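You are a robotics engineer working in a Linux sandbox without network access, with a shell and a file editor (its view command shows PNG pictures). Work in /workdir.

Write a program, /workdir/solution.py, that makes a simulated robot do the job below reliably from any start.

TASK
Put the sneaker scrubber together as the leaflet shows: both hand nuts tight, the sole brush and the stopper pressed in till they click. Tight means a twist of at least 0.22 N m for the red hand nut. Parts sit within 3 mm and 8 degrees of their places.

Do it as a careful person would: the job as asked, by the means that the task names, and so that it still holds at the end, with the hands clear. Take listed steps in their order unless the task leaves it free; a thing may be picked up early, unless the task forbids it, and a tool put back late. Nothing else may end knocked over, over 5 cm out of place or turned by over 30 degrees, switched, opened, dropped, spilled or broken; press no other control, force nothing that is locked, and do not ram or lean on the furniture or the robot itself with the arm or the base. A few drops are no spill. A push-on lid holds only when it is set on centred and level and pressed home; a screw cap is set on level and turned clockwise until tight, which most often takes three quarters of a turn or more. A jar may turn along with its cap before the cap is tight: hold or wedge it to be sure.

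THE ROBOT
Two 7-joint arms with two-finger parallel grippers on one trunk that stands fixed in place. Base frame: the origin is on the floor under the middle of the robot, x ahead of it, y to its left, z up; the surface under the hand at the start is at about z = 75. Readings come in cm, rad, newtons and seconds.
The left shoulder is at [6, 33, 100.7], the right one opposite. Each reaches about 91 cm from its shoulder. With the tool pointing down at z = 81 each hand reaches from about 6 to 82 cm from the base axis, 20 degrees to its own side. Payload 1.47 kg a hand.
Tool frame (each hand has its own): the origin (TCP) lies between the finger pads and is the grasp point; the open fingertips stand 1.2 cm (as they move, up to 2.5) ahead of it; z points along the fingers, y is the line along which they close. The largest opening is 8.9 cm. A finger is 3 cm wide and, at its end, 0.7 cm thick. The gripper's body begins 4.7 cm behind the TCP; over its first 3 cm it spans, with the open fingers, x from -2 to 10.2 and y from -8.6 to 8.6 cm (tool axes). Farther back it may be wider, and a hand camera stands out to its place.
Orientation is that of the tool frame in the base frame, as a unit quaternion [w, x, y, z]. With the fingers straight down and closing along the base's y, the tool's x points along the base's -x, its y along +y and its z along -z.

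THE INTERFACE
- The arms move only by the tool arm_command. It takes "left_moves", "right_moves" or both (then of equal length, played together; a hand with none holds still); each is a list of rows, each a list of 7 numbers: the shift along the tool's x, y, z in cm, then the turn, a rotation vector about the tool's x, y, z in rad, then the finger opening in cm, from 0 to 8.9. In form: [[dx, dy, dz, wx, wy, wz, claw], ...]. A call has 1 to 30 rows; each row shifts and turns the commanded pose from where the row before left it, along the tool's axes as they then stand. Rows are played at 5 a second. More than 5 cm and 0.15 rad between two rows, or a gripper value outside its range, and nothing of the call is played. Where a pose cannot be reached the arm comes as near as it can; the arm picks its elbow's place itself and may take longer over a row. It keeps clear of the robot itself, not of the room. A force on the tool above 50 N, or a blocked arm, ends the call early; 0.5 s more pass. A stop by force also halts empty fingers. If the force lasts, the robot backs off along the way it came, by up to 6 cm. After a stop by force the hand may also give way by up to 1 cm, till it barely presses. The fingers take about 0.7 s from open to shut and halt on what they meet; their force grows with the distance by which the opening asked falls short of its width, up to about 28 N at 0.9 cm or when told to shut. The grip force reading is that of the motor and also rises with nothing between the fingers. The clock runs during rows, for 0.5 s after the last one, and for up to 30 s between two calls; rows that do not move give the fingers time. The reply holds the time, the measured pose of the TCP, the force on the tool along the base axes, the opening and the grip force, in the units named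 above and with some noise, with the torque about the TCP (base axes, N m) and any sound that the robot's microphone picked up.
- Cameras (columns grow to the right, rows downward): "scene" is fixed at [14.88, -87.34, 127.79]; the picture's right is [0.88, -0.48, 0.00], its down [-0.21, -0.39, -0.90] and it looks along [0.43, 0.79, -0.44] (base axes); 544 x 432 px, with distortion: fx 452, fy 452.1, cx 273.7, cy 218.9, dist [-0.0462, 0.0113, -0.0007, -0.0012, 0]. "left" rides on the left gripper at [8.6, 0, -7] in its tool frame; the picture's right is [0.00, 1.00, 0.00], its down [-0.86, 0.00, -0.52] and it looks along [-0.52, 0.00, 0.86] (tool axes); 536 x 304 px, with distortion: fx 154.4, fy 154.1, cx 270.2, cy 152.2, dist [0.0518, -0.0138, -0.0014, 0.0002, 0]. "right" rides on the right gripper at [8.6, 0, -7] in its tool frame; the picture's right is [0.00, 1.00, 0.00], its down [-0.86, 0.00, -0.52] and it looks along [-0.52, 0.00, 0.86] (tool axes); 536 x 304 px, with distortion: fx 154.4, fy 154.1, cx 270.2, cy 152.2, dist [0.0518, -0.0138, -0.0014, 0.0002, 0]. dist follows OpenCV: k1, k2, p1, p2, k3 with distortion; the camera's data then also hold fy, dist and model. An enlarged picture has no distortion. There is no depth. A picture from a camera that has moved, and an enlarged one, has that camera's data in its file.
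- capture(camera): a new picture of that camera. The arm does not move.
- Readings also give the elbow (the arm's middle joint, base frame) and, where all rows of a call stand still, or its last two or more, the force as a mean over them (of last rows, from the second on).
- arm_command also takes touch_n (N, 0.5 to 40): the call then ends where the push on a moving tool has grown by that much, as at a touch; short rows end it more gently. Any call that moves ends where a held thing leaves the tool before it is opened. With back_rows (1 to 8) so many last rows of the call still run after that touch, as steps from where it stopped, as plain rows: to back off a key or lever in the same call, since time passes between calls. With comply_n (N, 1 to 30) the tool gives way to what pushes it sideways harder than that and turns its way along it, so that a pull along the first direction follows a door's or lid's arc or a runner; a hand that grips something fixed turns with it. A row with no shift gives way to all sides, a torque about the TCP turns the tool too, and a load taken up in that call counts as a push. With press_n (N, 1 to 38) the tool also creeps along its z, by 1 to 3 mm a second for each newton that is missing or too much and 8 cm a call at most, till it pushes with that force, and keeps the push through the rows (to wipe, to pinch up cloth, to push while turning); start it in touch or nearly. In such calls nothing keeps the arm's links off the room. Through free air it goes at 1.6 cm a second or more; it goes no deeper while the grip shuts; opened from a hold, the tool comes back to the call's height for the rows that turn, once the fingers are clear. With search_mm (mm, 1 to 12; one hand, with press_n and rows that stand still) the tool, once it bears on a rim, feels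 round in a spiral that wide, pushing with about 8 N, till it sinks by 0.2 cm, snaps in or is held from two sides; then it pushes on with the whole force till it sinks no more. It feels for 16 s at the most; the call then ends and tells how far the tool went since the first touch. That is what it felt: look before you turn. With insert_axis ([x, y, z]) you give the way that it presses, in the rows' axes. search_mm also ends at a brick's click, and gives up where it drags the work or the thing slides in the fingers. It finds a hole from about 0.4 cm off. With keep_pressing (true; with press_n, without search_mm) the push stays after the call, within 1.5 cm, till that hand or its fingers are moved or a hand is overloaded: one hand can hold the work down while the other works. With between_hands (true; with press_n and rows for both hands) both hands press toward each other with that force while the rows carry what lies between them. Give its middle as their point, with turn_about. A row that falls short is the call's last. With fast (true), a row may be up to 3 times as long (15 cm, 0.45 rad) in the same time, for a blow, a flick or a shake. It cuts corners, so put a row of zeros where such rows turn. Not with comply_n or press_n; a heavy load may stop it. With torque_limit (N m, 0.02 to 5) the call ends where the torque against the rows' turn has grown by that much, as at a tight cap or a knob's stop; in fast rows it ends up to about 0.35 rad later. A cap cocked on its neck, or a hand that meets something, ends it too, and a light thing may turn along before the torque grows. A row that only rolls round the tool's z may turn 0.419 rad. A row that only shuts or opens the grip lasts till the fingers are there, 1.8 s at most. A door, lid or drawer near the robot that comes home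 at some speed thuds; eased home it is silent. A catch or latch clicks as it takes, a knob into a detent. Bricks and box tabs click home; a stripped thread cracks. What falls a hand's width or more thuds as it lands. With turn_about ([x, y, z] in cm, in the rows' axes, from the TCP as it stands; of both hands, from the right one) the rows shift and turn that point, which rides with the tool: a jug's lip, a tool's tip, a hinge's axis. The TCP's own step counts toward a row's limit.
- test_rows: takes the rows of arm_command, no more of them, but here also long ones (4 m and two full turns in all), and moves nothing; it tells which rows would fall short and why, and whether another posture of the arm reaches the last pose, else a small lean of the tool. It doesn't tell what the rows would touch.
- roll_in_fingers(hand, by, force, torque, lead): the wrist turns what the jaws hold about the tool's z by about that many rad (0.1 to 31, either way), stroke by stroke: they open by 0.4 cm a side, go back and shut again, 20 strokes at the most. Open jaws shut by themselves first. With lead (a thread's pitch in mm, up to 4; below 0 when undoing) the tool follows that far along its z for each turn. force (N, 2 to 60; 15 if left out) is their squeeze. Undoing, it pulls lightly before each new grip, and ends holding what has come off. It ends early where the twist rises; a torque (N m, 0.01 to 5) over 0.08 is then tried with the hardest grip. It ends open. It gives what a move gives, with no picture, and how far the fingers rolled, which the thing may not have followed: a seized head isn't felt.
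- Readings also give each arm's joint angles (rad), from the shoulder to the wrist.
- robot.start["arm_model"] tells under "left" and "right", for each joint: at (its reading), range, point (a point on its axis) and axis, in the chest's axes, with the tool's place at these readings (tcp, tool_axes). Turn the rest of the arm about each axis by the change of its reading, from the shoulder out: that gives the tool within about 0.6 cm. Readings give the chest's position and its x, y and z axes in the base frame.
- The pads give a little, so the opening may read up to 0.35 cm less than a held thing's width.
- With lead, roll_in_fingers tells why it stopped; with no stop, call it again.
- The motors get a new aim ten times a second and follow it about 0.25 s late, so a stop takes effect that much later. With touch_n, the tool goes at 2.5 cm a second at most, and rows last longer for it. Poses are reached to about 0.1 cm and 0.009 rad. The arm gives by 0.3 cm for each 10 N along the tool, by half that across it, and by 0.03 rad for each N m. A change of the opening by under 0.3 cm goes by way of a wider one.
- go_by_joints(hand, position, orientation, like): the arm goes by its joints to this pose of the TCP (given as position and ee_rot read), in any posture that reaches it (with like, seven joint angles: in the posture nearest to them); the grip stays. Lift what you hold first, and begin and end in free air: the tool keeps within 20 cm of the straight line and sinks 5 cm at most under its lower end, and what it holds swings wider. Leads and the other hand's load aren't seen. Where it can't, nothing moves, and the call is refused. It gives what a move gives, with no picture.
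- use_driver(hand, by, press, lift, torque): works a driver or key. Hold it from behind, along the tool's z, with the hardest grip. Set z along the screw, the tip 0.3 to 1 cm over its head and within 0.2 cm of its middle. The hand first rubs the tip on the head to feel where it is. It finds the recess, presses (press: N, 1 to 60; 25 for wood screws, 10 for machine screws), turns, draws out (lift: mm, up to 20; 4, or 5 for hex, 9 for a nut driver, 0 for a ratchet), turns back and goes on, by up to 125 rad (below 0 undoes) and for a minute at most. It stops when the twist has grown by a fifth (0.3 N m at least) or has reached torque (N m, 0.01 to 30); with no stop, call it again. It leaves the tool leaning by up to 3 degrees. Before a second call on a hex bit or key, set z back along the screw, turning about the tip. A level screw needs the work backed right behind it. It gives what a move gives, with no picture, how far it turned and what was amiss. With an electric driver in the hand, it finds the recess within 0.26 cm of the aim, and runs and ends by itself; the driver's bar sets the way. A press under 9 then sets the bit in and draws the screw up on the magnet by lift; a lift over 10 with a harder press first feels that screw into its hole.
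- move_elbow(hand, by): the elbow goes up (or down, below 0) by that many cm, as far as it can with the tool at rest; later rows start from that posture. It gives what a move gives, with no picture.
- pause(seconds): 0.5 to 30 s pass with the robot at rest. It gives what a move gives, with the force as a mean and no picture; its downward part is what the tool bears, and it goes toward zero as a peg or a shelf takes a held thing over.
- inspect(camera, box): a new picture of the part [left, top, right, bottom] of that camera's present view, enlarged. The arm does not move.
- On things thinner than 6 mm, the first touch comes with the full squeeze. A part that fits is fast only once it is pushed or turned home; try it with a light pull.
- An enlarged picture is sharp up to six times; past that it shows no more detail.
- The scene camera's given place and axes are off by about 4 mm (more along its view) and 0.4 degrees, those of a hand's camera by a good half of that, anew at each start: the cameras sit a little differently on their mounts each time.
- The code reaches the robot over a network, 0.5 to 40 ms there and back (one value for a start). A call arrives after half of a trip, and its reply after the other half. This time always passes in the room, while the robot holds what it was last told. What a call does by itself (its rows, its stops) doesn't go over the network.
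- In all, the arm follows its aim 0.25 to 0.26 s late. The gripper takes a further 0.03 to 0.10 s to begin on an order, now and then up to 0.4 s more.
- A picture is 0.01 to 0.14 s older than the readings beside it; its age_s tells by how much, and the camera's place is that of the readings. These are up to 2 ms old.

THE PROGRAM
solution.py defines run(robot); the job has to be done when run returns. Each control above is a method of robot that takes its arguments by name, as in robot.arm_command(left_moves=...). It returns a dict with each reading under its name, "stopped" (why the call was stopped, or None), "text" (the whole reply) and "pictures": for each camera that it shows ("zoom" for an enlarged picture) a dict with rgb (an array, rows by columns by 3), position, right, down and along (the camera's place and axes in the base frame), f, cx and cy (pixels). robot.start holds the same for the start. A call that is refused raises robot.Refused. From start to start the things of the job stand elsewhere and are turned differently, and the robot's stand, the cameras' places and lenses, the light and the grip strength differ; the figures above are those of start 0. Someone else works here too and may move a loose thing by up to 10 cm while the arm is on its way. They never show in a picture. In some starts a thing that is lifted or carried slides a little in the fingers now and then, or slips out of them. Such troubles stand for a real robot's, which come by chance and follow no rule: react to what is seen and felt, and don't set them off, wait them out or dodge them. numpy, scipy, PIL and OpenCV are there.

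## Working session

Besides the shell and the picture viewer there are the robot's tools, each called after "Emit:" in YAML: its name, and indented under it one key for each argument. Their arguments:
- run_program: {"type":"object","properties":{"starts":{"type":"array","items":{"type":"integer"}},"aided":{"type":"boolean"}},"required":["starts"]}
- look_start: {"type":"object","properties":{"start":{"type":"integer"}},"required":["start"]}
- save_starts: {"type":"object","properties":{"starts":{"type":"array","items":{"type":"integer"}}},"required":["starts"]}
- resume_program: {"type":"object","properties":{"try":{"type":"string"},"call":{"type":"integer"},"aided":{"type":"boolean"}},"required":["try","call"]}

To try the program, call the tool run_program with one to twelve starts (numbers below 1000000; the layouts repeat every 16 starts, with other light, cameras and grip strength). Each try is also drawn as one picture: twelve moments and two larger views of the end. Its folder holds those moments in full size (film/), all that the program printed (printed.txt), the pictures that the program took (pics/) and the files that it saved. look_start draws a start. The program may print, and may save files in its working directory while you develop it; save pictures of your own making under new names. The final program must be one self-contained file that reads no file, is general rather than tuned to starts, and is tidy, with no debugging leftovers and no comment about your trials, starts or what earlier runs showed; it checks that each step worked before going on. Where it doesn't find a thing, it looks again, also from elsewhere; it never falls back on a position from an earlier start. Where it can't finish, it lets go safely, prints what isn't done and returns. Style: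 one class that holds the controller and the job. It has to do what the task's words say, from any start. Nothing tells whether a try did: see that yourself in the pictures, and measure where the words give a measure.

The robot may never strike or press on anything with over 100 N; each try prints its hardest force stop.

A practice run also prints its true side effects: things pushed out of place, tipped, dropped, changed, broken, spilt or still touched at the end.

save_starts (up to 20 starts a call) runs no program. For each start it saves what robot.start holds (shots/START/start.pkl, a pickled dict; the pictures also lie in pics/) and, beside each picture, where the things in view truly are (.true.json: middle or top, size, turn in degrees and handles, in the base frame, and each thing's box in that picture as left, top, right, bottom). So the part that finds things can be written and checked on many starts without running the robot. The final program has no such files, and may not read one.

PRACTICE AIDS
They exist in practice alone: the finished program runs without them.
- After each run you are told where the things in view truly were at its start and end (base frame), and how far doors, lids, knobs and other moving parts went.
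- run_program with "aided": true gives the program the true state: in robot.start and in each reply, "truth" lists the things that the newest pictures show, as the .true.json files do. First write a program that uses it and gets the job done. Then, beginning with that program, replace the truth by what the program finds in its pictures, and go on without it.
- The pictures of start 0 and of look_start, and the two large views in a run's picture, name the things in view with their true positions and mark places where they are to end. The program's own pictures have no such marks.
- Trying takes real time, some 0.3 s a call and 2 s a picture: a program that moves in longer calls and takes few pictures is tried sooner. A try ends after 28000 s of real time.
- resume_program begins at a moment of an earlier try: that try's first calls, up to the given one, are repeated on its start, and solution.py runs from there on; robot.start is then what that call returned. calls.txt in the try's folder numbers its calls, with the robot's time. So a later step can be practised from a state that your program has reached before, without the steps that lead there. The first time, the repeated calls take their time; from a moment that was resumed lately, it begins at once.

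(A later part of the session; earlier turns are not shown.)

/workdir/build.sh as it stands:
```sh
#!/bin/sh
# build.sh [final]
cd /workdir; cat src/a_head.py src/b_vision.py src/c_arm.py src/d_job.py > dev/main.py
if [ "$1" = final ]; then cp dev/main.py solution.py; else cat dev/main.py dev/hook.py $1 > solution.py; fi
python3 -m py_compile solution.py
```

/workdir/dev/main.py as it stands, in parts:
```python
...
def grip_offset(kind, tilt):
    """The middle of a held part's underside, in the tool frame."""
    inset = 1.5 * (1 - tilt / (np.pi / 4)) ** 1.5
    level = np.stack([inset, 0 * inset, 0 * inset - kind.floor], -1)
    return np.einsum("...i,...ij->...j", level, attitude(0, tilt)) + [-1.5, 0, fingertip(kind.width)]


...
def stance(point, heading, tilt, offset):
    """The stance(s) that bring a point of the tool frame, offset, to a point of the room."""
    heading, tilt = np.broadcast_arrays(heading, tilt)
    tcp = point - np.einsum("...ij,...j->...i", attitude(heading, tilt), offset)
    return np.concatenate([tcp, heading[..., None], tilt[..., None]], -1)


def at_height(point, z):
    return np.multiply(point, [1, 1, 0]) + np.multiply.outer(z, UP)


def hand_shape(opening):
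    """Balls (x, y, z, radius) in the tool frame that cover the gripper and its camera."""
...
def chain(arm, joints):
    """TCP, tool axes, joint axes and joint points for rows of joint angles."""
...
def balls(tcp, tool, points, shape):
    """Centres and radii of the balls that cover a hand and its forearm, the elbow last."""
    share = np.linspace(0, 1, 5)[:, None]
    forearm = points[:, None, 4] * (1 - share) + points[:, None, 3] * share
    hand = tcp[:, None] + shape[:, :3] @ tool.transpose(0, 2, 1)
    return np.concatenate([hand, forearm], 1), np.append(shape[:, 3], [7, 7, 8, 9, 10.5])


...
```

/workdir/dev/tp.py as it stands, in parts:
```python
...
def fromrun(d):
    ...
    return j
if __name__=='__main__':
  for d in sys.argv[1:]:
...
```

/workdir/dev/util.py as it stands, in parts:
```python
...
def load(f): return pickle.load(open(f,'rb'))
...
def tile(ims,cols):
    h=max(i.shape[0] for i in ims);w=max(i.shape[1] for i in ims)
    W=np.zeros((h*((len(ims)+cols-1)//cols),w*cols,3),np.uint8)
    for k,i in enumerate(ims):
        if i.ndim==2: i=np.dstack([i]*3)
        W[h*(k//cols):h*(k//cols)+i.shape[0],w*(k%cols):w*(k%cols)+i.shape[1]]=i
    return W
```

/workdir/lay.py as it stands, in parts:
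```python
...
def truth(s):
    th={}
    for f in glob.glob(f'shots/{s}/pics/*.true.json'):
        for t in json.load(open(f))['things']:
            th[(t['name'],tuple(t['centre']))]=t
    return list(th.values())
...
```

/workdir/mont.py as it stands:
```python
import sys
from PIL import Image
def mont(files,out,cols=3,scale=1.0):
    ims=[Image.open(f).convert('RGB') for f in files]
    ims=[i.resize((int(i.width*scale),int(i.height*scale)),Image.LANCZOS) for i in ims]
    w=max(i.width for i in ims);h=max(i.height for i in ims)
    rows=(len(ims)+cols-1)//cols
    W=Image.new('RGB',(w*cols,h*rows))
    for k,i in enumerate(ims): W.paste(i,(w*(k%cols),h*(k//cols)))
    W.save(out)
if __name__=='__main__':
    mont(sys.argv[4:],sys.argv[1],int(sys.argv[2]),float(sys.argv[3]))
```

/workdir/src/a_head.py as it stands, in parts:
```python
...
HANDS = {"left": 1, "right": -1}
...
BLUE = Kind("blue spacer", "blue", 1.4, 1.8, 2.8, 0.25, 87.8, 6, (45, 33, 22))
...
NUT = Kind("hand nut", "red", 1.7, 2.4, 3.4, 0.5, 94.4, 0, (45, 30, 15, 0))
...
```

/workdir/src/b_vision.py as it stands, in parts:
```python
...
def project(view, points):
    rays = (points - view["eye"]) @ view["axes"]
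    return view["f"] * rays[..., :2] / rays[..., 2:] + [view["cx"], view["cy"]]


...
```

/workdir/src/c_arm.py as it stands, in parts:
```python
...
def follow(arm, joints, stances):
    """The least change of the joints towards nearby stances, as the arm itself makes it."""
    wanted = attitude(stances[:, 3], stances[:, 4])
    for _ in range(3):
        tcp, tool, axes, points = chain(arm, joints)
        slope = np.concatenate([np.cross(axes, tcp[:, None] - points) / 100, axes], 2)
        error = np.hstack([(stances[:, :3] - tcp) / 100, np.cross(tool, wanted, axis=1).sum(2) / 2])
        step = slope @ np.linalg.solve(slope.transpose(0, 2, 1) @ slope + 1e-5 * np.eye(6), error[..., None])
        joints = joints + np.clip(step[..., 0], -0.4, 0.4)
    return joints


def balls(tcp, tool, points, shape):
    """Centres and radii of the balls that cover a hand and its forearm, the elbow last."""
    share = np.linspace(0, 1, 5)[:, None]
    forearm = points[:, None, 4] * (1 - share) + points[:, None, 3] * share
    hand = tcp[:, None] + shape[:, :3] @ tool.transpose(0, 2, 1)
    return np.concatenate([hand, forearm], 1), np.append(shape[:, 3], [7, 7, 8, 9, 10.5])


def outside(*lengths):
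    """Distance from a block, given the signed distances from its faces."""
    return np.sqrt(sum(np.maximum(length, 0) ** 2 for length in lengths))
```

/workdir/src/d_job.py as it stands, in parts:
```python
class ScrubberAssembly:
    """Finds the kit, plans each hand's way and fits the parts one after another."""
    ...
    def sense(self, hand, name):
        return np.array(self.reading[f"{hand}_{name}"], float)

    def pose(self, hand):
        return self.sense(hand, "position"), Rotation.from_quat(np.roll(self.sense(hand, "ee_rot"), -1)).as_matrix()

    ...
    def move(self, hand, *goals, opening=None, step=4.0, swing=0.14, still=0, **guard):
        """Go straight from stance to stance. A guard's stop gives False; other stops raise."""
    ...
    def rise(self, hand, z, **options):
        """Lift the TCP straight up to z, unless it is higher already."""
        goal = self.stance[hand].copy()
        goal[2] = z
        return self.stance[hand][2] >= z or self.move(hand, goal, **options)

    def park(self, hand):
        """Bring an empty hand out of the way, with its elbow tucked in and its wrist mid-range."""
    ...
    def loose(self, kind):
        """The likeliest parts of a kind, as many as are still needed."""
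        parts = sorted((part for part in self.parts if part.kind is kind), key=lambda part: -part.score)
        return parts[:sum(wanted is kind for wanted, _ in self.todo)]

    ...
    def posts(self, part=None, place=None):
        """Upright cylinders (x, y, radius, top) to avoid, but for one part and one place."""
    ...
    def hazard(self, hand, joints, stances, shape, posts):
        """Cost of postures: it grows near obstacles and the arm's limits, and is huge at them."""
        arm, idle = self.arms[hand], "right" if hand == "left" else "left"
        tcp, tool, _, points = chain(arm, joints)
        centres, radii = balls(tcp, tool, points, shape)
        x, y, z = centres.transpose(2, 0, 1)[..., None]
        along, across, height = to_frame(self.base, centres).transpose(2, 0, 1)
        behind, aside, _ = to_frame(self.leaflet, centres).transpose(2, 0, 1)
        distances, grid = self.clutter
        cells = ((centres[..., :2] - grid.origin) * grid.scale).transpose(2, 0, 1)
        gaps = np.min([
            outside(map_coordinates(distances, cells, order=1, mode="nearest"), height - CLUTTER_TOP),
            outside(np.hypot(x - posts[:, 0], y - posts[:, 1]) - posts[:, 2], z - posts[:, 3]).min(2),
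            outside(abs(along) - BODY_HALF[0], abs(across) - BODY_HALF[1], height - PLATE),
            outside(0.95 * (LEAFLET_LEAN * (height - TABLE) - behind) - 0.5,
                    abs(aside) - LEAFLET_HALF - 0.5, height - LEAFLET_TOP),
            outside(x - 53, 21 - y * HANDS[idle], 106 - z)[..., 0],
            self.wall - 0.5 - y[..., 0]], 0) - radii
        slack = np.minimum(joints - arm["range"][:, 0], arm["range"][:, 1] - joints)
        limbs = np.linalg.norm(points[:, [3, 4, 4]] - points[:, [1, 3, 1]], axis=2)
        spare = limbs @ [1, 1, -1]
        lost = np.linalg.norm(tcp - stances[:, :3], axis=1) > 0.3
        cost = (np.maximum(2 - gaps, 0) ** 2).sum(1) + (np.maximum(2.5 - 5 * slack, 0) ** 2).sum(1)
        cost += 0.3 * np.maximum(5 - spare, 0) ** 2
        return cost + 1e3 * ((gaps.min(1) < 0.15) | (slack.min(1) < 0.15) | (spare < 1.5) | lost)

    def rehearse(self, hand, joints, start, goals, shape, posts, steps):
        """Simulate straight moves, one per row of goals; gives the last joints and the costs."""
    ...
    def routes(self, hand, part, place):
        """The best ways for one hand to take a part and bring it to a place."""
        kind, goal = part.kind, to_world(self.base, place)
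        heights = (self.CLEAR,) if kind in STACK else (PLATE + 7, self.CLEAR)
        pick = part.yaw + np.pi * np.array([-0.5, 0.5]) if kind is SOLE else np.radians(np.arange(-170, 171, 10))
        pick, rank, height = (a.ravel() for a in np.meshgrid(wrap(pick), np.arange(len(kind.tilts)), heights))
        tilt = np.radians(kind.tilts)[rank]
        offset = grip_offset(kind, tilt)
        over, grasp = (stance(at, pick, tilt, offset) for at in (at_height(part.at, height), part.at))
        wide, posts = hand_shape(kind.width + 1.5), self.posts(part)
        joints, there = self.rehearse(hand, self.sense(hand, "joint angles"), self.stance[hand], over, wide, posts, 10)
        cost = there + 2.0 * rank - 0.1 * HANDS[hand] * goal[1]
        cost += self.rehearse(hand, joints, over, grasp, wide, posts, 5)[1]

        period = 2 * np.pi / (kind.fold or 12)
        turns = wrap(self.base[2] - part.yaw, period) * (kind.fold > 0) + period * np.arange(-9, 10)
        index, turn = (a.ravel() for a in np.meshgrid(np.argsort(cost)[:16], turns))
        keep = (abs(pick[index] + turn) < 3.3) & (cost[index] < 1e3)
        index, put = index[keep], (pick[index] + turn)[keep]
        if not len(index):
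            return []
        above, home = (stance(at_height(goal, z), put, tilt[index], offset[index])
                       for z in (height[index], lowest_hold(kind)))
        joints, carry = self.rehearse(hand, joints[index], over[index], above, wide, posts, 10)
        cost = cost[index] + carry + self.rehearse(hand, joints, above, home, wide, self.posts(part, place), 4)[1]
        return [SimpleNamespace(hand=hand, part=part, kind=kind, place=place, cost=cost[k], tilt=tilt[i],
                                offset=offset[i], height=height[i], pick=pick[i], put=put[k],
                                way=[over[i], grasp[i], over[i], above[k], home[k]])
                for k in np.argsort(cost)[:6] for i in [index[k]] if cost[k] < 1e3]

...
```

```bash
cd /workdir && python3 -c "
from lay import truth
for s in (11,12,14,4,9):
    print(s)
    for t in truth(s): print('  ',t['name'],t['centre'],t['yaw'])
"; python3 -m dev.tp runs/014*
```

```text
11
   scrubber base [66.0, -1.0, 85.0] -90.0
   orange splash ring [46.1, -7.9, 75.5] 25.0
   orange splash ring [82.4, 31.2, 75.5] 77.0
   black brush [72.9, 21.4, 76.6] -98.0
   black brush [75.7, -34.0, 76.6] 180.0
   yellow brush [48.8, -23.6, 76.6] -87.0
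   yellow brush [53.8, 42.6, 76.6] 119.0
   blue spacer [49.1, 9.3, 75.9] 41.0
   blue spacer [76.3, -0.1, 75.9] -77.0
   white brush [45.2, 18.5, 76.6] -106.0
   white brush [62.4, -28.3, 76.6] -131.0
   steel clamp ring [55.0, -3.0, 75.4] 84.0
   steel clamp ring [63.9, 37.4, 75.4] -176.0
   red hand nut [55.6, -14.5, 76.2] 73.0
   red hand nut [77.8, -16.1, 76.2] -133.0
   green sole brush [44.9, 0.8, 76.5] -1.0
12
   scrubber base [49.6, -6.7, 85.0] 96.0
   orange splash ring [36.5, -4.3, 75.5] -180.0
   orange splash ring [55.6, 16.6, 75.5] -108.0
   black brush [65.1, 32.2, 76.6] 44.0
   black brush [38.3, -41.4, 76.6] 105.0
   yellow brush [51.9, -41.8, 76.6] 142.0
   yellow brush [49.7, 35.4, 76.6] -49.0
   blue spacer [38.0, 10.6, 75.9] 8.0
   blue spacer [62.2, -13.4, 75.9] 95.0
   white brush [28.6, 22.4, 76.6] -91.0
   white brush [49.4, -30.8, 76.6] -89.0
   steel clamp ring [63.7, -36.9, 75.4] 73.0
   steel clamp ring [40.4, 20.7, 75.4] -93.0
   red hand nut [36.2, -11.5, 76.2] 94.0
   red hand nut [61.5, 3.0, 76.2] -42.0
   green sole brush [32.6, 3.2, 76.5] -71.0
14
   scrubber base [66.6, -7.5, 85.0] -90.0
   orange splash ring [43.1, -15.7, 75.5] 63.0
   orange splash ring [63.3, 20.6, 75.5] -153.0
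   black brush [52.2, 16.7, 76.6] -82.0
   black brush [52.6, -19.5, 76.6] 90.0
   yellow brush [55.0, -38.9, 76.6] -32.0
   yellow brush [56.7, 33.1, 76.6] -139.0
   blue spacer [80.8, 17.3, 75.9] 21.0
   blue spacer [45.0, -39.1, 75.9] -31.0
   white brush [51.1, 5.1, 76.6] 51.0
   white brush [70.7, -46.1, 76.6] -38.0
   steel clamp ring [71.4, -30.4, 75.4] 166.0
   steel clamp ring [71.6, 18.2, 75.4] -40.0
   red hand nut [42.0, 4.3, 76.2] -28.0
   red hand nut [77.8, -15.9, 76.2] 126.0
   green sole brush [51.8, -8.4, 76.5] -96.0
4
   scrubber base [55.0, 1.1, 85.0] -98.0
   orange splash ring [31.8, -13.3, 75.5] 0.0
   orange splash ring [60.3, 22.4, 75.5] -173.0
   black brush [52.7, 33.7, 76.6] -28.0
   black brush [46.0, -34.5, 76.6] -113.0
   yellow brush [62.5, -23.6, 76.6] 96.0
   yellow brush [79.3, 25.8, 76.6] -76.0
   blue spacer [67.9, -0.4, 75.9] 148.0
   blue spacer [60.4, -44.1, 75.9] 25.0
   white brush [32.8, 27.9, 76.6] 16.0
   white brush [50.1, -23.3, 76.6] -107.0
   steel clamp ring [39.6, -20.6, 75.4] -2.0
   steel clamp ring [36.2, 16.9, 75.4] 97.0
   red hand nut [42.7, 12.0, 76.2] -157.0
   red hand nut [70.3, -34.5, 76.2] 62.0
   green sole brush [38.8, 3.4, 76.5] -41.0
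9
   scrubber base [61.0, -6.0, 85.0] -90.0
   orange splash ring [39.7, -18.2, 75.5] -19.0
   orange splash ring [68.8, 15.0, 75.5] -137.0
   black brush [56.0, 17.2, 76.6] -68.0
   black brush [53.0, -41.6, 76.6] -100.0
   yellow brush [42.2, -27.6, 76.6] -79.0
   yellow brush [49.1, 29.3, 76.6] 10.0
   blue spacer [75.4, -9.6, 75.9] 114.0
   blue spacer [64.2, -43.5, 75.9] 130.0
   white brush [43.1, 14.8, 76.6] -161.0
   white brush [53.6, -30.1, 76.6] 161.0
   steel clamp ring [41.4, -44.8, 75.4] -161.0
   steel clamp ring [71.4, 27.5, 75.4] -95.0
   red hand nut [47.2, -9.9, 76.2] 173.0
   red hand nut [46.6, -17.1, 76.2] -129.0
   green sole brush [48.4, -2.1, 76.5] 1.0
_start16 16 48.0 hand r 2 [30 20 20]; scr r [ 25  75 -45]; scr r [ 35  75 -15] 4
_start17 16 53.0 scr r [ 25  75 -45]; scr l [ 15  45 -75] 5
_start20 16 53.0 blue l 9 [22 20 74]; scr r [   0  120 -120]; scr l [   0    0 -180] 5
_start23 16 48.0 scr r [   0  120 -120]; scr r [   0  135 -105] 5
_start25 16 49.0 blue r 12 [ 45  70 105]; scr r [   0  120 -120]; scr l [   0   45 -195] 5
_start27 16 53.0 blue NONE [76.44 -0.13]; hand r 5 [30 20 20]; scr r [   0  120 -120]; scr l [ 15  45 -75] 5
_start28 16 48.0 blue NONE [ 62.25 -13.43]; hand l 5 [ 15 -40 -40]; scr r [   0  135 -105]; scr r [   0  120 -120] 5
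_start30 16 48.0 hand NONE [ 77.87 -16.04]; scr r [   0  105 -135]; scr r [ 35  90 -30] 4
```

```bash
cd /workdir && cat > dev/why.py <<'E'
import sys,inspect,textwrap
from dev.tp import *
import dev.main as M
src=textwrap.dedent(inspect.getsource(ScrubberAssembly.hazard)).replace('gaps = np.min([','gaps = np.min(G := [').replace('    return cost +','    self.dbg=(np.array(G)-radii,slack,spare,lost)\n    return cost +')
exec(src,M.__dict__);ScrubberAssembly.hazard=M.hazard
names=['clut','post','base','leaf','idle','wall']
def why(j,hand,part,heads,tilts,extra=1.5):
    k=part.kind
    for t in tilts:
      for h in heads:
        tilt=np.radians([t]);pick=np.radians([h]);off=grip_offset(k,tilt);o=''
        q,st=j.sense(hand,'joint angles'),j.stance[hand]
        for z,n in ((j.CLEAR,10),(83,3),(75,3)):
            g=stance(at_height(part.at,z),pick,tilt,off)
            q,c=j.rehearse(hand,q,st,g,hand_shape(k.width+extra),j.posts(part),n);st=g
            G,sl,sp,lost=j.dbg;a,_,b=np.unravel_index(G.argmin(),G.shape)
            o+=f' | c{c[0]:6.0f} {names[a]} b{b:2d} {G.min():5.2f} j{sl.argmin()+1} {sl.min():.2f} sp {sp[0]:4.1f} {"L" if lost[0] else " "}'
        print(hand[0],f'{t:3d} {h:4d}',o)
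def upto(d,kind,near):
    j=fromrun(d)
    while j.todo[0][0] is not kind:
        k,_=j.todo[0];j.parts=[p for p in j.parts if p.kind is not k];j.todo.pop(0)
    print(j.base,j.leaflet)
    return j,min(j.loose(kind),key=lambda p:np.hypot(*(p.at[:2]-near)))
if __name__=='__main__':
    j,p=upto('runs/014_start27',BLUE,(76,0));why(j,'right',p,(0,20,60,90),(0,15,22,33))
    j,p=upto('runs/014_start28',BLUE,(62,-13));why(j,'right',p,(-20,0,20,60,90),(0,15,22,33))
    j,p=upto('runs/014_start30',NUT,(77,-16));why(j,'right',p,(-20,0,30,60,90,120),(0,15,30,45))
E
python3 -m dev.why
```

```text
[65.99 -1.01  4.71] [84.  -4.  -0.1]
r   0    0  | c  1012 post b 9  5.53 j4 0.47 sp  0.0 L | c  1012 idle b22  0.56 j4 0.07 sp  1.1 L | c  1086 post b 7  0.20 j4 0.47 sp  0.0 L
r   0   20  | c  1015 post b12  4.36 j4 0.57 sp  0.1 L | c  1015 post b 6  0.48 j4 0.17 sp  0.7 L | c  1054 leaf b 3 10.88 j4 0.57 sp  0.1 L
r   0   60  | c  1032 post b 0  6.45 j4 0.47 sp  0.0 L | c  1021 post b14  0.22 j4 0.07 sp  1.2 L | c  1012 post b 9  1.78 j4 0.47 sp  0.0 L
r   0   90  | c  1006 leaf b24  8.32 j4 0.82 sp  1.1 L | c  1156 post b15 -1.15 j4 0.66 sp  0.4 L | c  1230 base b18 -2.80 j4 0.26 sp  0.3 L
r  15    0  | c  1108 post b15 -1.70 j4 0.33 sp  0.1 L | c  1009 post b 0  3.75 j4 0.47 sp  0.0   | c  1012 post b26  0.41 j4 0.62 sp  0.2  
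r  15   20  | c  1020 post b 0  3.29 j4 -0.35 sp  5.2 L | c  1008 post b 9  3.48 j4 0.70 sp  0.5   | c  1016 post b26 -0.23 j4 0.78 sp  0.9  
r  15   60  | c  1053 post b 4 -0.48 j4 0.28 sp  0.2 L | c  1010 post b 9  1.12 j4 0.30 sp  0.2 L | c  1065 post b16 -1.70 j4 0.27 sp  0.3 L
r  15   90  | c  1022 post b 6 -0.58 j4 0.20 sp  0.5 L | c  1021 leaf b 0  8.04 j4 0.60 sp  0.2 L | c  1264 post b26 -5.61 j4 0.14 sp  0.8 L
r  22    0  | c  1006 leaf b12 10.56 j4 0.82 sp  1.1 L | c  1006 post b 0  4.06 j4 0.98 sp  2.2   | c  1017 post b26 -0.27 j2 0.91 sp  2.4  
r  22   20  | c  1008 post b 9 10.15 j4 0.64 sp  0.3   | c  1004 post b16  3.20 j2 1.02 sp  3.0   | c  1036 post b26 -2.42 j2 0.91 sp  3.1  
r  22   60  | c  1008 post b12 11.02 j4 0.64 sp  0.3 L | c  1009 post b 9  2.06 j2 0.86 sp  1.4   | c  1071 post b26 -3.40 j2 0.75 sp  1.6  
r  22   90  | c  1010 leaf b 0 20.48 j4 0.55 sp  0.1 L | c  1290 post b19 -3.10 j2 0.98 sp  4.3 L | c  1169 post b26 -4.43 j4 0.51 sp  0.0 L
r  33    0  | c     3 post b15 10.39 j4 1.07 sp  3.1   | c     0 post b16  3.12 j2 1.08 sp  5.0   | c  1048 post b18 -1.19 j2 0.96 sp  4.7  
r  33   20  | c     1 post b15 10.00 j4 1.21 sp  4.5   | c     0 post b16  2.46 j2 1.14 sp  6.5   | c  1064 post b26 -1.95 j2 1.01 sp  6.0  
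r  33   60  | c     3 post b 9  9.92 j4 1.00 sp  2.4   | c     1 post b 9  2.19 j2 1.09 sp  4.8   | c  1095 post b26 -3.16 j2 0.95 sp  4.7  
r  33   90  | c  1012 post b 9  6.42 j4 -0.09 sp  2.3 L | c  1009 post b 9  0.64 j4 0.66 sp  0.3 L | c  1107 post b16 -1.70 j4 0.66 sp  0.3 L
[49.56 -6.66  1.68] [67.5 -7.5  0. ]
r   0  -20  | c     1 leaf b24  5.32 j4 1.42 sp  7.4   | c  1006 leaf b24 -0.32 j2 1.42 sp 11.7   | c  1018 leaf b24 -2.20 j2 1.30 sp 12.4  
r   0    0  | c     1 leaf b24  4.92 j4 1.42 sp  7.4   | c  1008 leaf b24 -0.84 j2 1.45 sp 11.8   | c  1019 leaf b24 -2.20 j2 1.32 sp 12.5  
r   0   20  | c     1 leaf b24  5.32 j4 1.42 sp  7.5   | c  1006 leaf b24 -0.32 j2 1.47 sp 11.8   | c  1018 leaf b24 -2.20 j2 1.34 sp 12.6  
r   0   60  | c     1 leaf b 7  7.05 j4 1.43 sp  7.5   | c     0 leaf b 7  2.84 j2 1.50 sp 11.9   | c     6 leaf b 7  0.56 j2 1.37 sp 12.7  
r   0   90  | c     1 leaf b 7  6.38 j4 1.43 sp  7.5   | c     0 leaf b 7  2.16 j2 1.51 sp 11.9   | c  1012 leaf b 7 -0.12 j2 1.38 sp 12.8  
r  15  -20  | c     1 leaf b12  8.55 j4 1.51 sp 12.2   | c     0 leaf b24  2.54 j4 1.32 sp 16.0   | c  1010 post b26 -0.35 j4 1.31 sp 16.2  
r  15    0  | c     1 leaf b24  8.73 j4 1.44 sp 13.6   | c     0 leaf b24  2.17 j4 1.25 sp 17.5   | c  1019 post b26 -0.71 j4 1.24 sp 17.6  
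r  15   20  | c     1 leaf b 3  8.55 j4 1.41 sp 14.1   | c     0 post b23  2.49 j4 1.22 sp 18.2   | c  1019 post b26 -0.77 j4 1.20 sp 18.6  
r  15   60  | c     1 leaf b 7  7.72 j4 1.49 sp 12.5   | c     0 post b16  3.03 j4 1.28 sp 16.8   | c  1009 post b26 -0.12 j4 1.25 sp 17.5  
r  15   90  | c     1 leaf b 7  6.44 j4 1.56 sp  9.5   | c     0 leaf b 7  2.20 j4 1.42 sp 13.9   | c  1012 leaf b 7 -0.08 j4 1.39 sp 14.6  
r  22  -20  | c     1 leaf b12  8.54 j4 1.40 sp 14.3   | c     0 post b 7  3.58 j4 1.25 sp 17.6   | c  1015 post b26 -0.99 j4 1.25 sp 17.4  
r  22    0  | c     1 leaf b 3  9.33 j4 1.30 sp 16.4   | c     0 post b23  1.68 j4 1.15 sp 19.7   | c  1034 post b23 -1.52 j4 1.17 sp 19.2  
r  22   20  | c     1 leaf b 3  8.54 j4 1.26 sp 17.3   | c     1 post b23  1.49 j4 1.10 sp 21.0   | c  1035 post b23 -1.71 j4 1.10 sp 20.9  
r  22   60  | c     1 leaf b 3  7.78 j4 1.38 sp 14.7   | c     0 post b16  2.53 j4 1.19 sp 18.7   | c  1013 post b26 -0.54 j4 1.18 sp 19.1  
r  22   90  | c     1 leaf b 7  6.39 j7 1.58 sp 10.4   | c     0 post b16  2.11 j4 1.40 sp 14.4   | c  1013 leaf b 7 -0.11 j4 1.37 sp 14.9  
r  33  -20  | c     1 leaf b12  8.63 j4 1.26 sp 17.2   | c     0 post b20  2.31 j4 1.16 sp 19.4   | c  1040 post b26 -1.74 j7 1.16 sp 18.9  
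r  33    0  | c     1 leaf b 3  9.42 j4 1.11 sp 20.6   | c     5 post b20  0.46 j4 1.07 sp 21.6   | c  1089 post b21 -2.79 j4 1.14 sp 20.1  
r  33   20  | c     0 leaf b 3  8.63 j4 1.05 sp 22.1   | c     7 post b23  0.16 j4 0.95 sp 24.5   | c  1091 post b21 -3.26 j4 0.99 sp 23.6  
r  33   60  | c     1 leaf b 3  7.87 j4 1.24 sp 17.7   | c     0 post b16  1.63 j4 1.11 sp 20.5   | c  1021 post b26 -0.71 j4 1.14 sp 20.0  
r  33   90  | c     1 leaf b 7  6.22 j7 1.39 sp 11.4   | c     0 post b16  1.83 j7 1.18 sp 14.7   | c  1014 leaf b 7 -0.23 j7 1.06 sp 14.8  
[66.58 -7.54  4.71] [83.   -9.   -0.05]
r   0  -20  | c  1010 post b 0 24.43 j4 0.73 sp  0.6 L | c  1164 leaf b 9  8.25 j4 0.80 sp  1.0 L | c  1047 leaf b24 -2.20 j4 0.59 sp  0.2 L
r   0    0  | c  1053 post b 3 -0.75 j4 0.15 sp  0.8 L | c  1139 leaf b24  2.06 j4 0.55 sp  0.1 L | c  1322 leaf b24 -2.20 j4 0.51 sp  0.0 L
r   0   30  | c  1034 post b24 -2.20 j4 0.16 sp  0.7 L | c  1150 leaf b24  3.95 j4 0.56 sp  0.1 L | c  1311 leaf b24 -0.93 j4 0.50 sp  0.0 L
r   0   60  | c  1030 post b24 -1.10 j4 0.09 sp  1.0 L | c  1149 post b 9 -0.75 j4 0.49 sp  0.0 L | c  1333 base b15 -1.66 j4 0.51 sp  0.0 L
r   0   90  | c  1075 post b 3 -0.75 j4 0.23 sp  0.4 L | c  1084 leaf b 0  4.53 j4 0.63 sp  0.3 L | c  1113 post b16  0.35 j4 0.65 sp  0.3 L
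r   0  120  | c  1087 post b12  7.24 j4 0.62 sp  0.2 L | c  1029 leaf b 0  2.73 j4 0.73 sp  0.6 L | c  1028 leaf b 0  0.13 j4 0.82 sp  1.1 L
r  15  -20  | c  1010 post b 0  7.82 j4 0.33 sp  0.1 L | c  1014 post b23  0.76 j4 -0.18 sp  3.2   | c  1044 post b26 -1.37 j4 -0.23 sp  3.7  
r  15    0  | c  1007 leaf b24  8.56 j4 0.73 sp  0.6   | c  1005 post b23  0.03 j2 1.12 sp  3.9   | c  1037 post b23 -1.49 j2 1.01 sp  4.3  
r  15   30  | c  1007 leaf b 3  7.62 j4 0.72 sp  0.6   | c     3 post b23  0.98 j2 1.13 sp  3.9   | c  1020 post b26 -0.19 j2 1.02 sp  4.4  
r  15   60  | c  1008 post b 9  6.11 j4 0.60 sp  0.2 L | c  1007 post b16  0.95 j4 0.98 sp  2.2   | c  1021 base b15 -0.30 j2 0.96 sp  2.7  
r  15   90  | c  1072 post b15 -0.77 j4 0.37 sp  0.0 L | c  1019 post b16 -0.33 j4 0.44 sp  0.0 L | c  1041 leaf b 7 -0.58 j4 0.39 sp  0.0  
r  15  120  | c  1122 leaf b 0 12.46 j4 0.74 sp  0.7 L | c  1084 post b24 -0.02 j4 0.49 sp  0.0 L | c  1296 post b24 -2.20 j4 0.25 sp  0.3 L
r  30  -20  | c     1 leaf b12  8.24 j4 1.21 sp  4.6   | c  1015 post b23 -1.06 j2 1.20 sp  7.0   | c  1082 post b21 -2.47 j2 1.08 sp  6.8  
r  30    0  | c     1 leaf b 3  8.86 j4 1.36 sp  6.6   | c  1026 post b23 -2.13 j2 1.28 sp  8.9   | c  1118 post b20 -3.76 j2 1.15 sp  8.6  
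r  30   30  | c     1 leaf b 3  7.68 j4 1.38 sp  6.8   | c  1012 post b23 -0.61 j2 1.29 sp  9.5   | c  1070 post b21 -2.21 j2 1.15 sp  9.4  
r  30   60  | c     2 leaf b 3  7.20 j4 1.08 sp  3.1   | c  1007 post b16 -0.10 j2 1.21 sp  6.0   | c  1029 base b15 -0.70 j2 1.08 sp  6.1  
r  30   90  | c  1035 post b 9 -0.75 j4 0.46 sp  0.0 L | c  1010 post b16  0.72 j4 0.58 sp  0.1   | c  1039 leaf b 7 -0.94 j4 0.69 sp  0.5  
r  30  120  | c  1097 post b 9 17.50 j4 0.82 sp  1.1 L | c  1087 post b12 -0.75 j4 0.42 sp  0.0 L | c  1258 post b26 -5.18 j4 0.27 sp  0.3 L
r  45  -20  | c     2 post b23  8.34 j2 1.40 sp  8.5   | c  1049 post b19 -2.28 j2 1.23 sp  9.7   | c  1135 post b20 -3.57 j2 1.09 sp  9.0  
r  45    0  | c     1 post b23  7.62 j2 1.53 sp 11.1   | c  1082 post b19 -3.44 j2 1.33 sp 11.1   | c  1183 post b21 -4.70 j2 1.18 sp  9.5  
r  45   30  | c     1 leaf b 3  7.98 j4 1.51 sp 12.2   | c  1043 post b19 -1.94 j2 1.31 sp 13.7   | c  1106 post b20 -3.08 j2 1.12 sp 12.9  
r  45   60  | c     1 post b 9  7.37 j4 1.37 sp  6.6   | c  1015 post b16 -0.97 j2 1.26 sp  8.3   | c  1040 post b16 -1.57 j2 1.11 sp  7.8  
r  45   90  | c  1008 leaf b 0 10.14 j4 0.70 sp  0.5 L | c  1010 leaf b 7  1.02 j4 0.19 sp  0.5   | c  1048 leaf b 7 -1.27 j4 0.22 sp  0.4  
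r  45  120  | c  1014 post b 9 15.16 j4 0.26 sp  0.3 L | c  1029 post b 9  3.05 j4 0.66 sp  0.3 L | c  1014 post b23  0.95 j4 0.26 sp  0.3 L
```

```bash
cd /workdir && python3 mont.py m1.png 2 1.4 shots/11/pics/000_scene.png shots/12/pics/000_scene.png shots/14/pics/000_scene.png shots/9/pics/000_scene.png
```

```text
(no output)
```

View /workdir/m1.png

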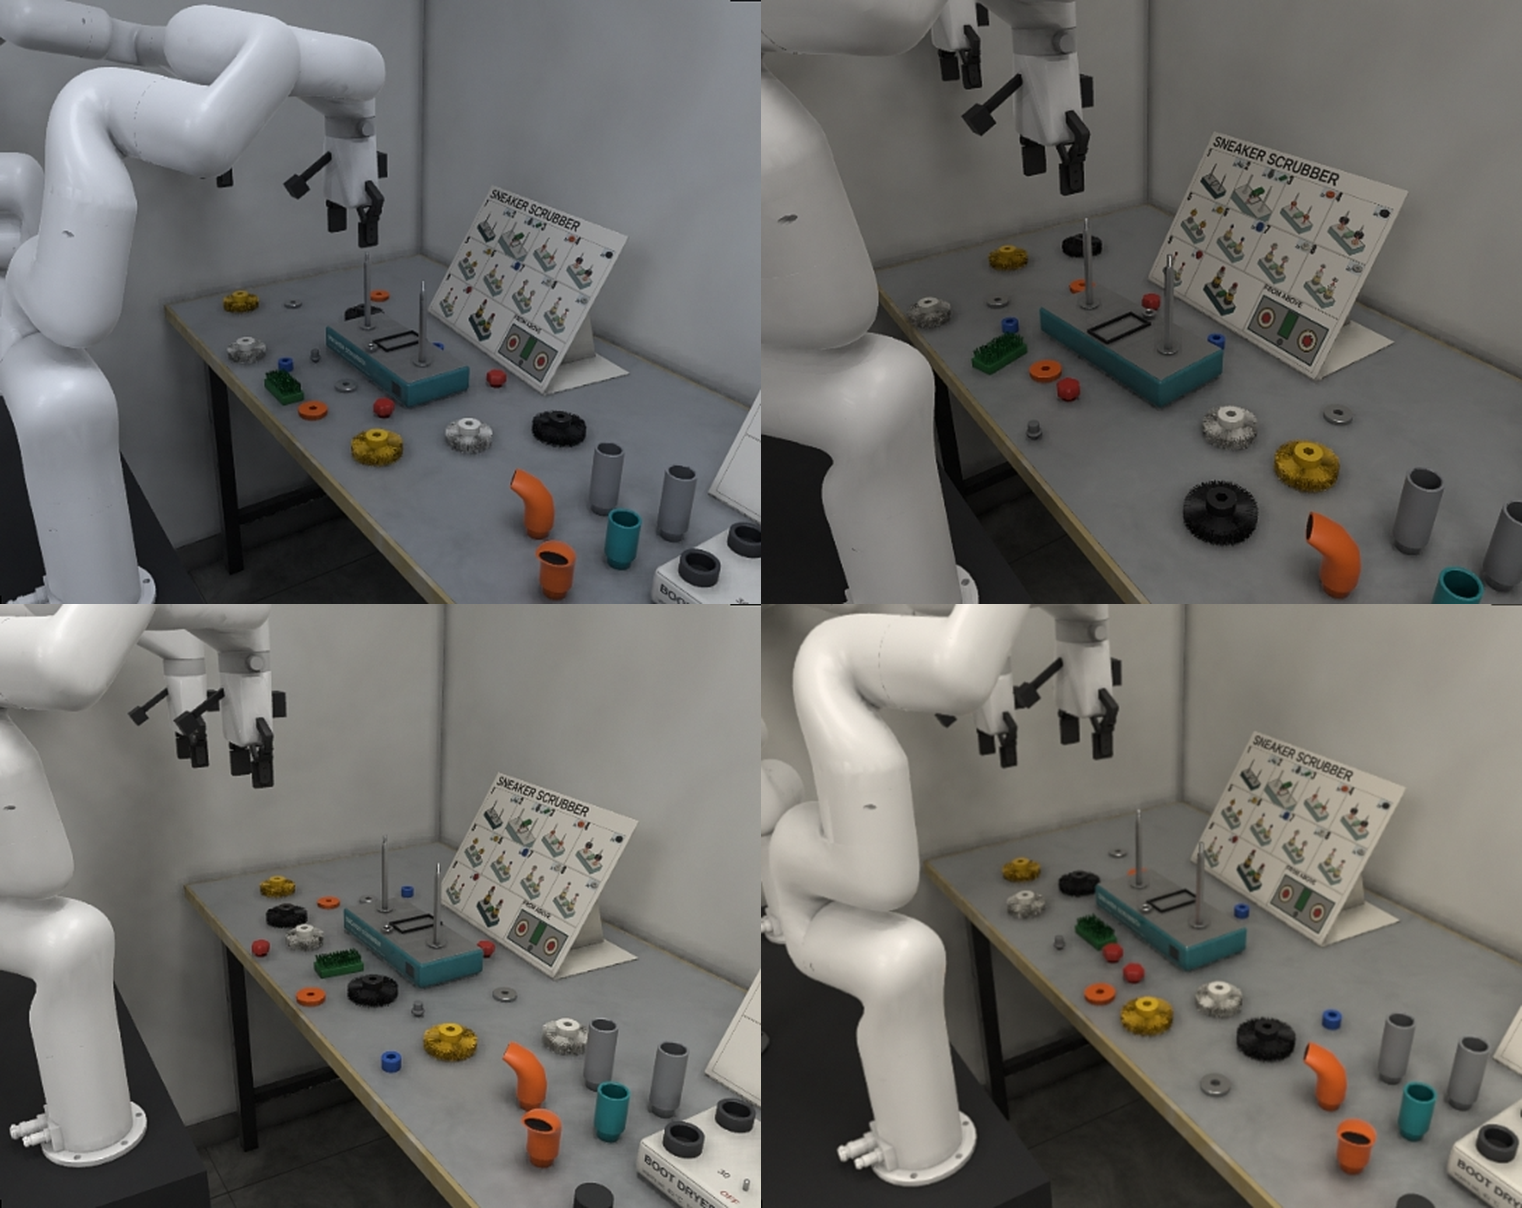

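```bash
cd /workdir && cat dev/util.py; cat > dev/x_wrist.py <<'E'

def run(robot):
    j=ScrubberAssembly(robot); out=[]
    for h in HANDS: j.rise(h,111.); j.park(h)
    def shot():
        q=j.sense('right','joint angles'); _,_,_,P=chain(j.arms['right'],q[None]); c=robot.start['pictures']['scene']
        d=P[0,4]*0.7+0.3*j.pose('right')[0]-np.array(c['position']); z=d@c['along']; u=c['f']*d@np.array(c['right'])/z+c['cx']; v=c['f']*d@np.array(c['down'])/z+c['cy']
        u=np.clip(u,151,392); v=np.clip(v,121,310)
        p=robot.inspect(camera='scene',box=[float(x) for x in (u-150,v-120,u+150,v+120)])['pictures']['zoom']
        out.append((p,q,j.sense('right','gripper_width')))
    for st in ([62,-30,88,0,0.3],[40,-30,88,0.8,0.3],[33,-38,100,-1.2,0.0],[33,-58,100,-0.8,0.0],[36,-30,100,1.0,0.0],[32,10,95,1.0,0.3],[32,10,95,-.5,0.7],[45,-20,95,2.4,0.7]):
        j.move('right',np.array(st,float),opening=4.5,still=4); shot()
    pickle.dump((out,j.arms['right']),open('wrist.pkl','wb'))
E
./build.sh dev/x_wrist.py
```

```text
import sys,pickle,numpy as np,cv2
sys.path.insert(0,'/workdir/dev')
from lib0 import *
np.set_printoptions(precision=3,suppress=True,linewidth=160)
def load(f): return pickle.load(open(f,'rb'))
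def rect(c,o,ex,ey,xr,yr,s,grid=1,gain=1.):
    xs=np.arange(xr[0],xr[1],1/s);ys=np.arange(yr[0],yr[1],1/s)
    P=np.asarray(o,float)+xs[None,:,None]*np.asarray(ex,float)+ys[:,None,None]*np.asarray(ey,float)
    uv=proj(c,P).astype(np.float32)
    im=cv2.remap(c['rgb'][...,::-1].copy(),uv[...,0],uv[...,1],cv2.INTER_CUBIC)
    im=np.clip(im*gain,0,255).astype(np.uint8)
    if grid:
        ov=im.copy()
        for x in np.arange(np.ceil(xr[0]/grid)*grid,xr[1],grid):
            u=int(round((x-xr[0])*s)); cv2.line(ov,(u,0),(u,im.shape[0]),(0,255,255)); cv2.putText(im,f'{x:g}',(u+1,10),0,.38,(0,0,255));cv2.putText(ov,f'{x:g}',(u+1,10),0,.38,(0,0,255))
        for y in np.arange(np.ceil(yr[0]/grid)*grid,yr[1],grid):
            v=int(round((y-yr[0])*s)); cv2.line(ov,(0,v),(im.shape[1],v),(0,255,255)); cv2.putText(im,f'{y:g}',(0,v-2),0,.38,(0,0,255));cv2.putText(ov,f'{y:g}',(0,v-2),0,.38,(0,0,255))
        im=cv2.addWeighted(im,.75,ov,.25,0)
    return im
def tile(ims,cols):
    h=max(i.shape[0] for i in ims);w=max(i.shape[1] for i in ims)
    W=np.zeros((h*((len(ims)+cols-1)//cols),w*cols,3),np.uint8)
    for k,i in enumerate(ims):
        if i.ndim==2: i=np.dstack([i]*3)
        W[h*(k//cols):h*(k//cols)+i.shape[0],w*(k%cols):w*(k%cols)+i.shape[1]]=i
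    return W
```

Emit:
run_program:
  starts: [11]
  aided: true

```text
start 11: the program ran to its end; ended at 40 s after 20 calls; force stops 0; side effects: none; picture: runs/015_start11/film.png
truly, at the start (base frame, cm): scrubber base middle [66.0, -1.0, 85.0], turned -90.0 degrees; orange splash ring middle [46.1, -7.9, 75.5], turned 25.0 degrees; orange splash ring middle [82.4, 31.2, 75.5], turned 77.0 degrees; black brush middle [72.9, 21.4, 76.6], turned -98.0 degrees; black brush middle [75.7, -34.0, 76.6], turned 180.0 degrees; yellow brush middle [48.8, -23.6, 76.6], turned -87.0 degrees; yellow brush middle [53.8, 42.6, 76.6], turned 119.0 degrees; blue spacer middle [49.1, 9.3, 75.9], turned 41.0 degrees; blue spacer middle [76.3, -0.1, 75.9], turned -77.0 degrees; white brush middle [45.2, 18.5, 76.6], turned -106.0 degrees; white brush middle [62.4, -28.3, 76.6], turned -131.0 degrees; steel clamp ring middle [55.0, -3.0, 75.4], turned 84.0 degrees; steel clamp ring middle [63.9, 37.4, 75.4], turned -176.0 degrees; red hand nut middle [55.6, -14.5, 76.2], turned 73.0 degrees; red hand nut middle [77.8, -16.1, 76.2], turned -133.0 degrees; green sole brush middle [44.9, 0.8, 76.5], turned -1.0 degrees
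truly, at the end (base frame, cm): scrubber base middle [66.0, -1.0, 85.0], turned -90.0 degrees; orange splash ring middle [46.1, -7.9, 75.5], turned 25.0 degrees; orange splash ring middle [82.4, 31.2, 75.5], turned 77.0 degrees; black brush middle [72.9, 21.4, 76.6], turned -98.0 degrees; black brush middle [75.7, -34.0, 76.6], turned 180.0 degrees; yellow brush middle [48.8, -23.6, 76.6], turned -87.0 degrees; yellow brush middle [53.8, 42.6, 76.6], turned 119.0 degrees; blue spacer middle [49.1, 9.3, 75.9], turned 41.0 degrees; blue spacer middle [76.3, -0.1, 75.9], turned -77.0 degrees; white brush middle [45.2, 18.5, 76.6], turned -106.0 degrees; white brush middle [62.4, -28.3, 76.6], turned -131.0 degrees; steel clamp ring middle [55.0, -3.0, 75.4], turned 84.0 degrees; steel clamp ring middle [63.9, 37.4, 75.4], turned -176.0 degrees; red hand nut middle [55.6, -14.5, 76.2], turned 73.0 degrees; red hand nut middle [77.8, -16.1, 76.2], turned -133.0 degrees; green sole brush middle [44.9, 0.8, 76.5], turned -1.0 degrees
```

```bash
cd /workdir && cat > dev/wr.py <<'E'
import pickle
from dev.main import *
from dev.util import tile
out,arm=pickle.load(open('runs/015_start11/wrist.pkl','rb'))
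ims=[]
for p,q,w in out:
    v=dict(p,eye=np.array(p['position']),axes=np.array([p['right'],p['down'],p['along']]).T)
    im=np.uint8(255*(p['rgb'][...,::-1]/255.)**.9).copy()
    tcp,tool,ax,P=chain(arm,q[None])
    if not ims: print((P[0]-tcp[0])@tool[0], ax[0]@tool[0],im.shape)
    def c(x,r,col):
        u=project(v,x);z=(x-v['eye'])@v['axes'][:,2]
        cv2.circle(im,tuple(np.int32(u.round()).tolist()),int(r*v['f']/z),col,1,cv2.LINE_AA)
    C,R=balls(tcp,tool,P,hand_shape(4.5))
    for x,r in list(zip(C[0],R))[:26]: c(x,r,(0,200,0))
    for k in (-6,-3,0,3,6,9): c(P[0,4]+k*ax[0,5],.3,(0,0,255) if k>0 else (255,0,0))
    for k in (0,5): c(P[0,4]+k*ax[0,5],4.5,(0,0,255))
    for x,r in list(zip(C[0],R))[27:]: c(x,r,(200,200,0))
    ims.append(im)
cv2.imwrite('m1.png',tile(ims,3))
E
python3 -m dev.wr
```

```text
[[-49.714   3.243 -28.83 ]
 [-49.714   3.243 -28.83 ]
 [-34.665   5.626 -53.857]
 [-30.163   5.213 -51.192]
 [ -7.401   1.718 -24.681]
 [ -7.401   1.718 -24.681]
 [ -0.001  -0.01  -14.98 ]] [[ 0.297 -0.    -0.955]
 [ 0.312 -0.945  0.097]
 [ 0.514  0.081 -0.854]
 [-0.025 -0.994 -0.11 ]
 [ 0.464 -0.109  0.879]
 [-0.228 -0.974 -0.   ]
 [-0.    -0.     1.   ]] (435, 544, 3)
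```

View /workdir/m1.png

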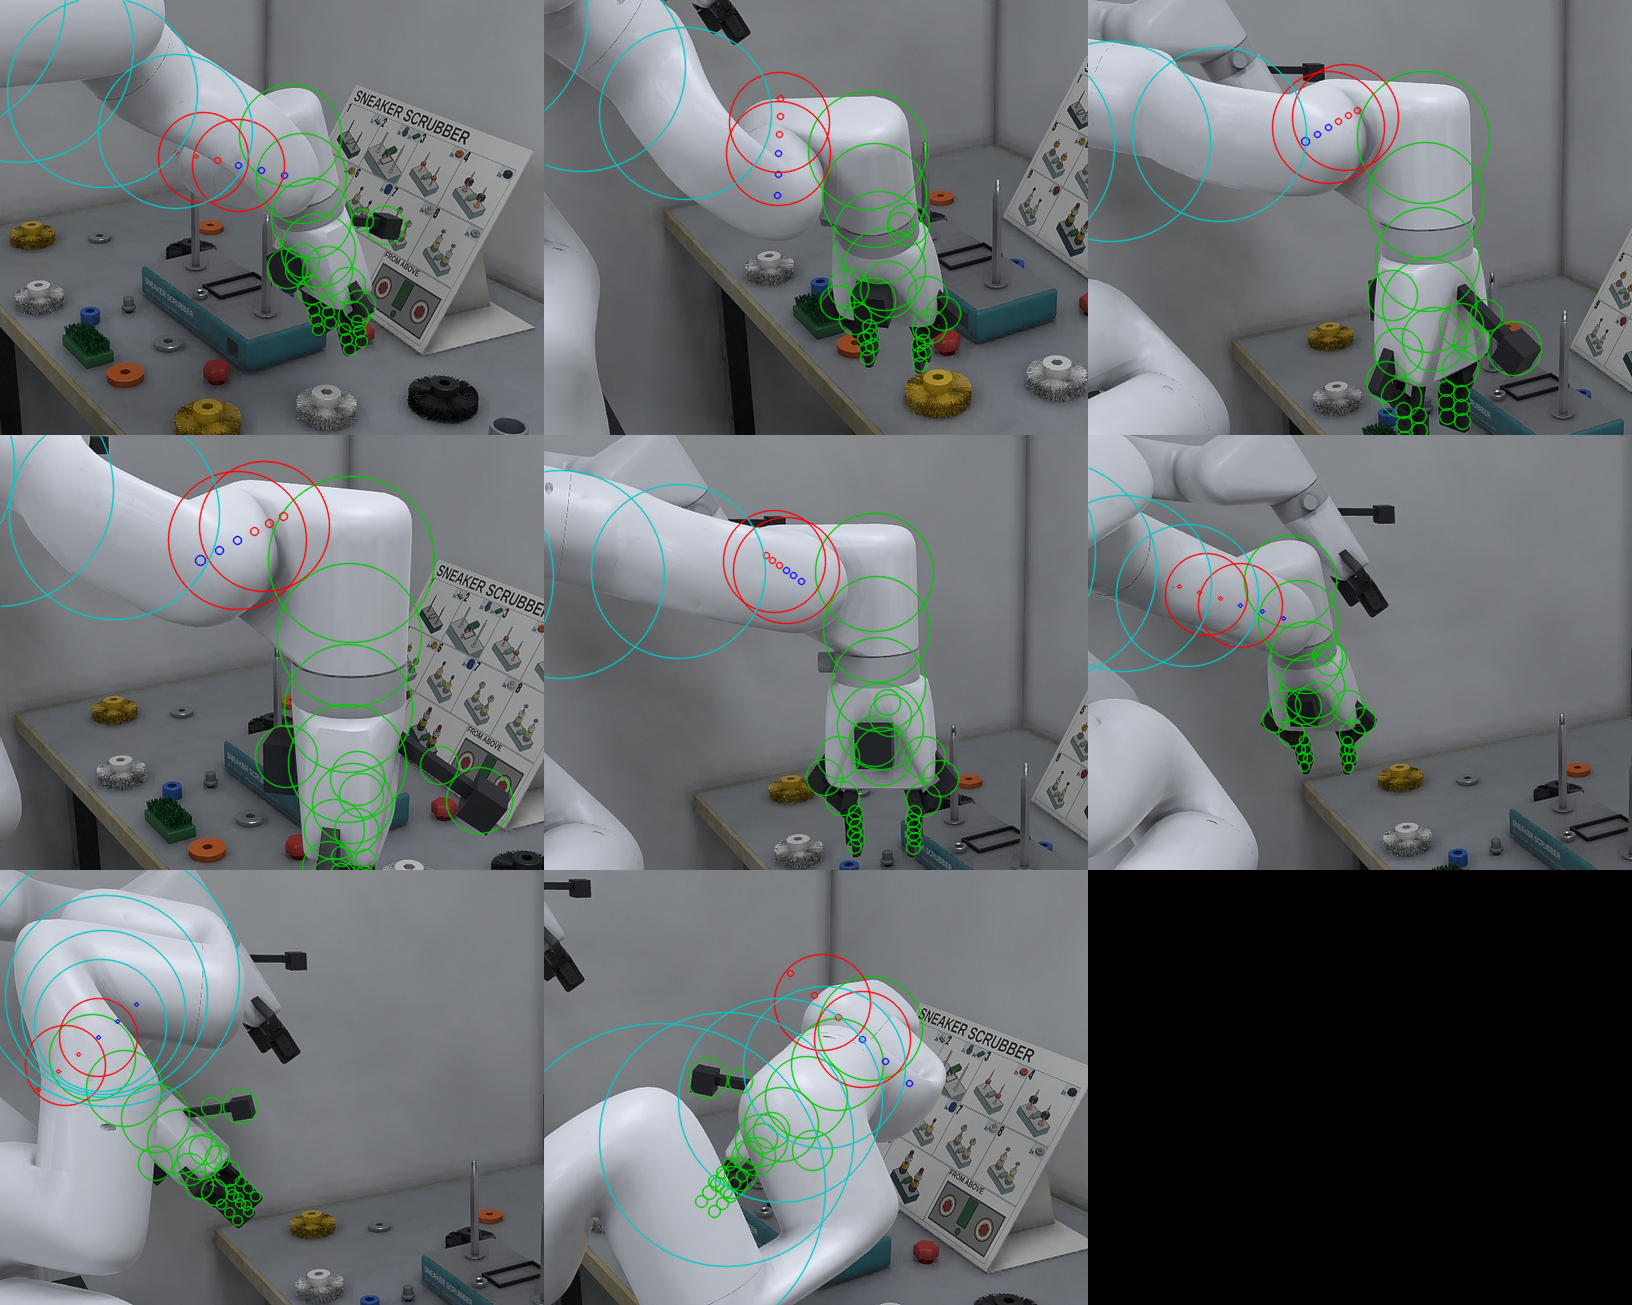

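```bash
cd /workdir && python3 - <<'E'
import re
s=open('src/c_arm.py').read()
a=s.index('def balls');b=s.index('def outside')
s=s[:a]+'''def balls(tcp, tool, axes, points, shape):
    """Centres and radii of the balls that cover a hand, its wrist, its forearm and its elbow."""
    wrist = np.array([[0, 0, 4.6], [0, -6, 4.6], [-6, -5, 4.8], [-12, -2.5, 5.2], [-18, 0, 5.8]])
    centres = [tcp[:, None] + shape[:, :3] @ tool.transpose(0, 2, 1),
               points[:, [4]] + wrist[:, :2] @ axes[:, 4:6],
               np.array([[0.72, 0.28], [1, 0]]) @ points[:, 3:5]]
    return np.concatenate(centres, 1), np.concatenate([shape[:, 3], wrist[:, 2], [8.5, 10.5]])


'''+s[b:]
open('src/c_arm.py','w').write(s)
s=open('src/d_job.py').read()
s=s.replace("tcp, tool, _, points = chain(arm, joints)\n        centres, radii = balls(tcp, tool, points, shape)","tcp, tool, axes, points = chain(arm, joints)\n        centres, radii = balls(tcp, tool, axes, points, shape)")
open('src/d_job.py','w').write(s)
s=open('dev/wr.py').read()
s=s.replace('balls(tcp,tool,P,','balls(tcp,tool,ax,P,').replace('[27:]','[26:]').replace("    for k in (0,5): c(P[0,4]+k*ax[0,5],4.5,(0,0,255))\n","")
open('dev/wr.py','w').write(s)
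E
./build.sh; python3 -m dev.wr
```

```text
[[-49.714   3.243 -28.83 ]
 [-49.714   3.243 -28.83 ]
 [-34.665   5.626 -53.857]
 [-30.163   5.213 -51.192]
 [ -7.401   1.718 -24.681]
 [ -7.401   1.718 -24.681]
 [ -0.001  -0.01  -14.98 ]] [[ 0.297 -0.    -0.955]
 [ 0.312 -0.945  0.097]
 [ 0.514  0.081 -0.854]
 [-0.025 -0.994 -0.11 ]
 [ 0.464 -0.109  0.879]
 [-0.228 -0.974 -0.   ]
 [-0.    -0.     1.   ]] (435, 544, 3)
```

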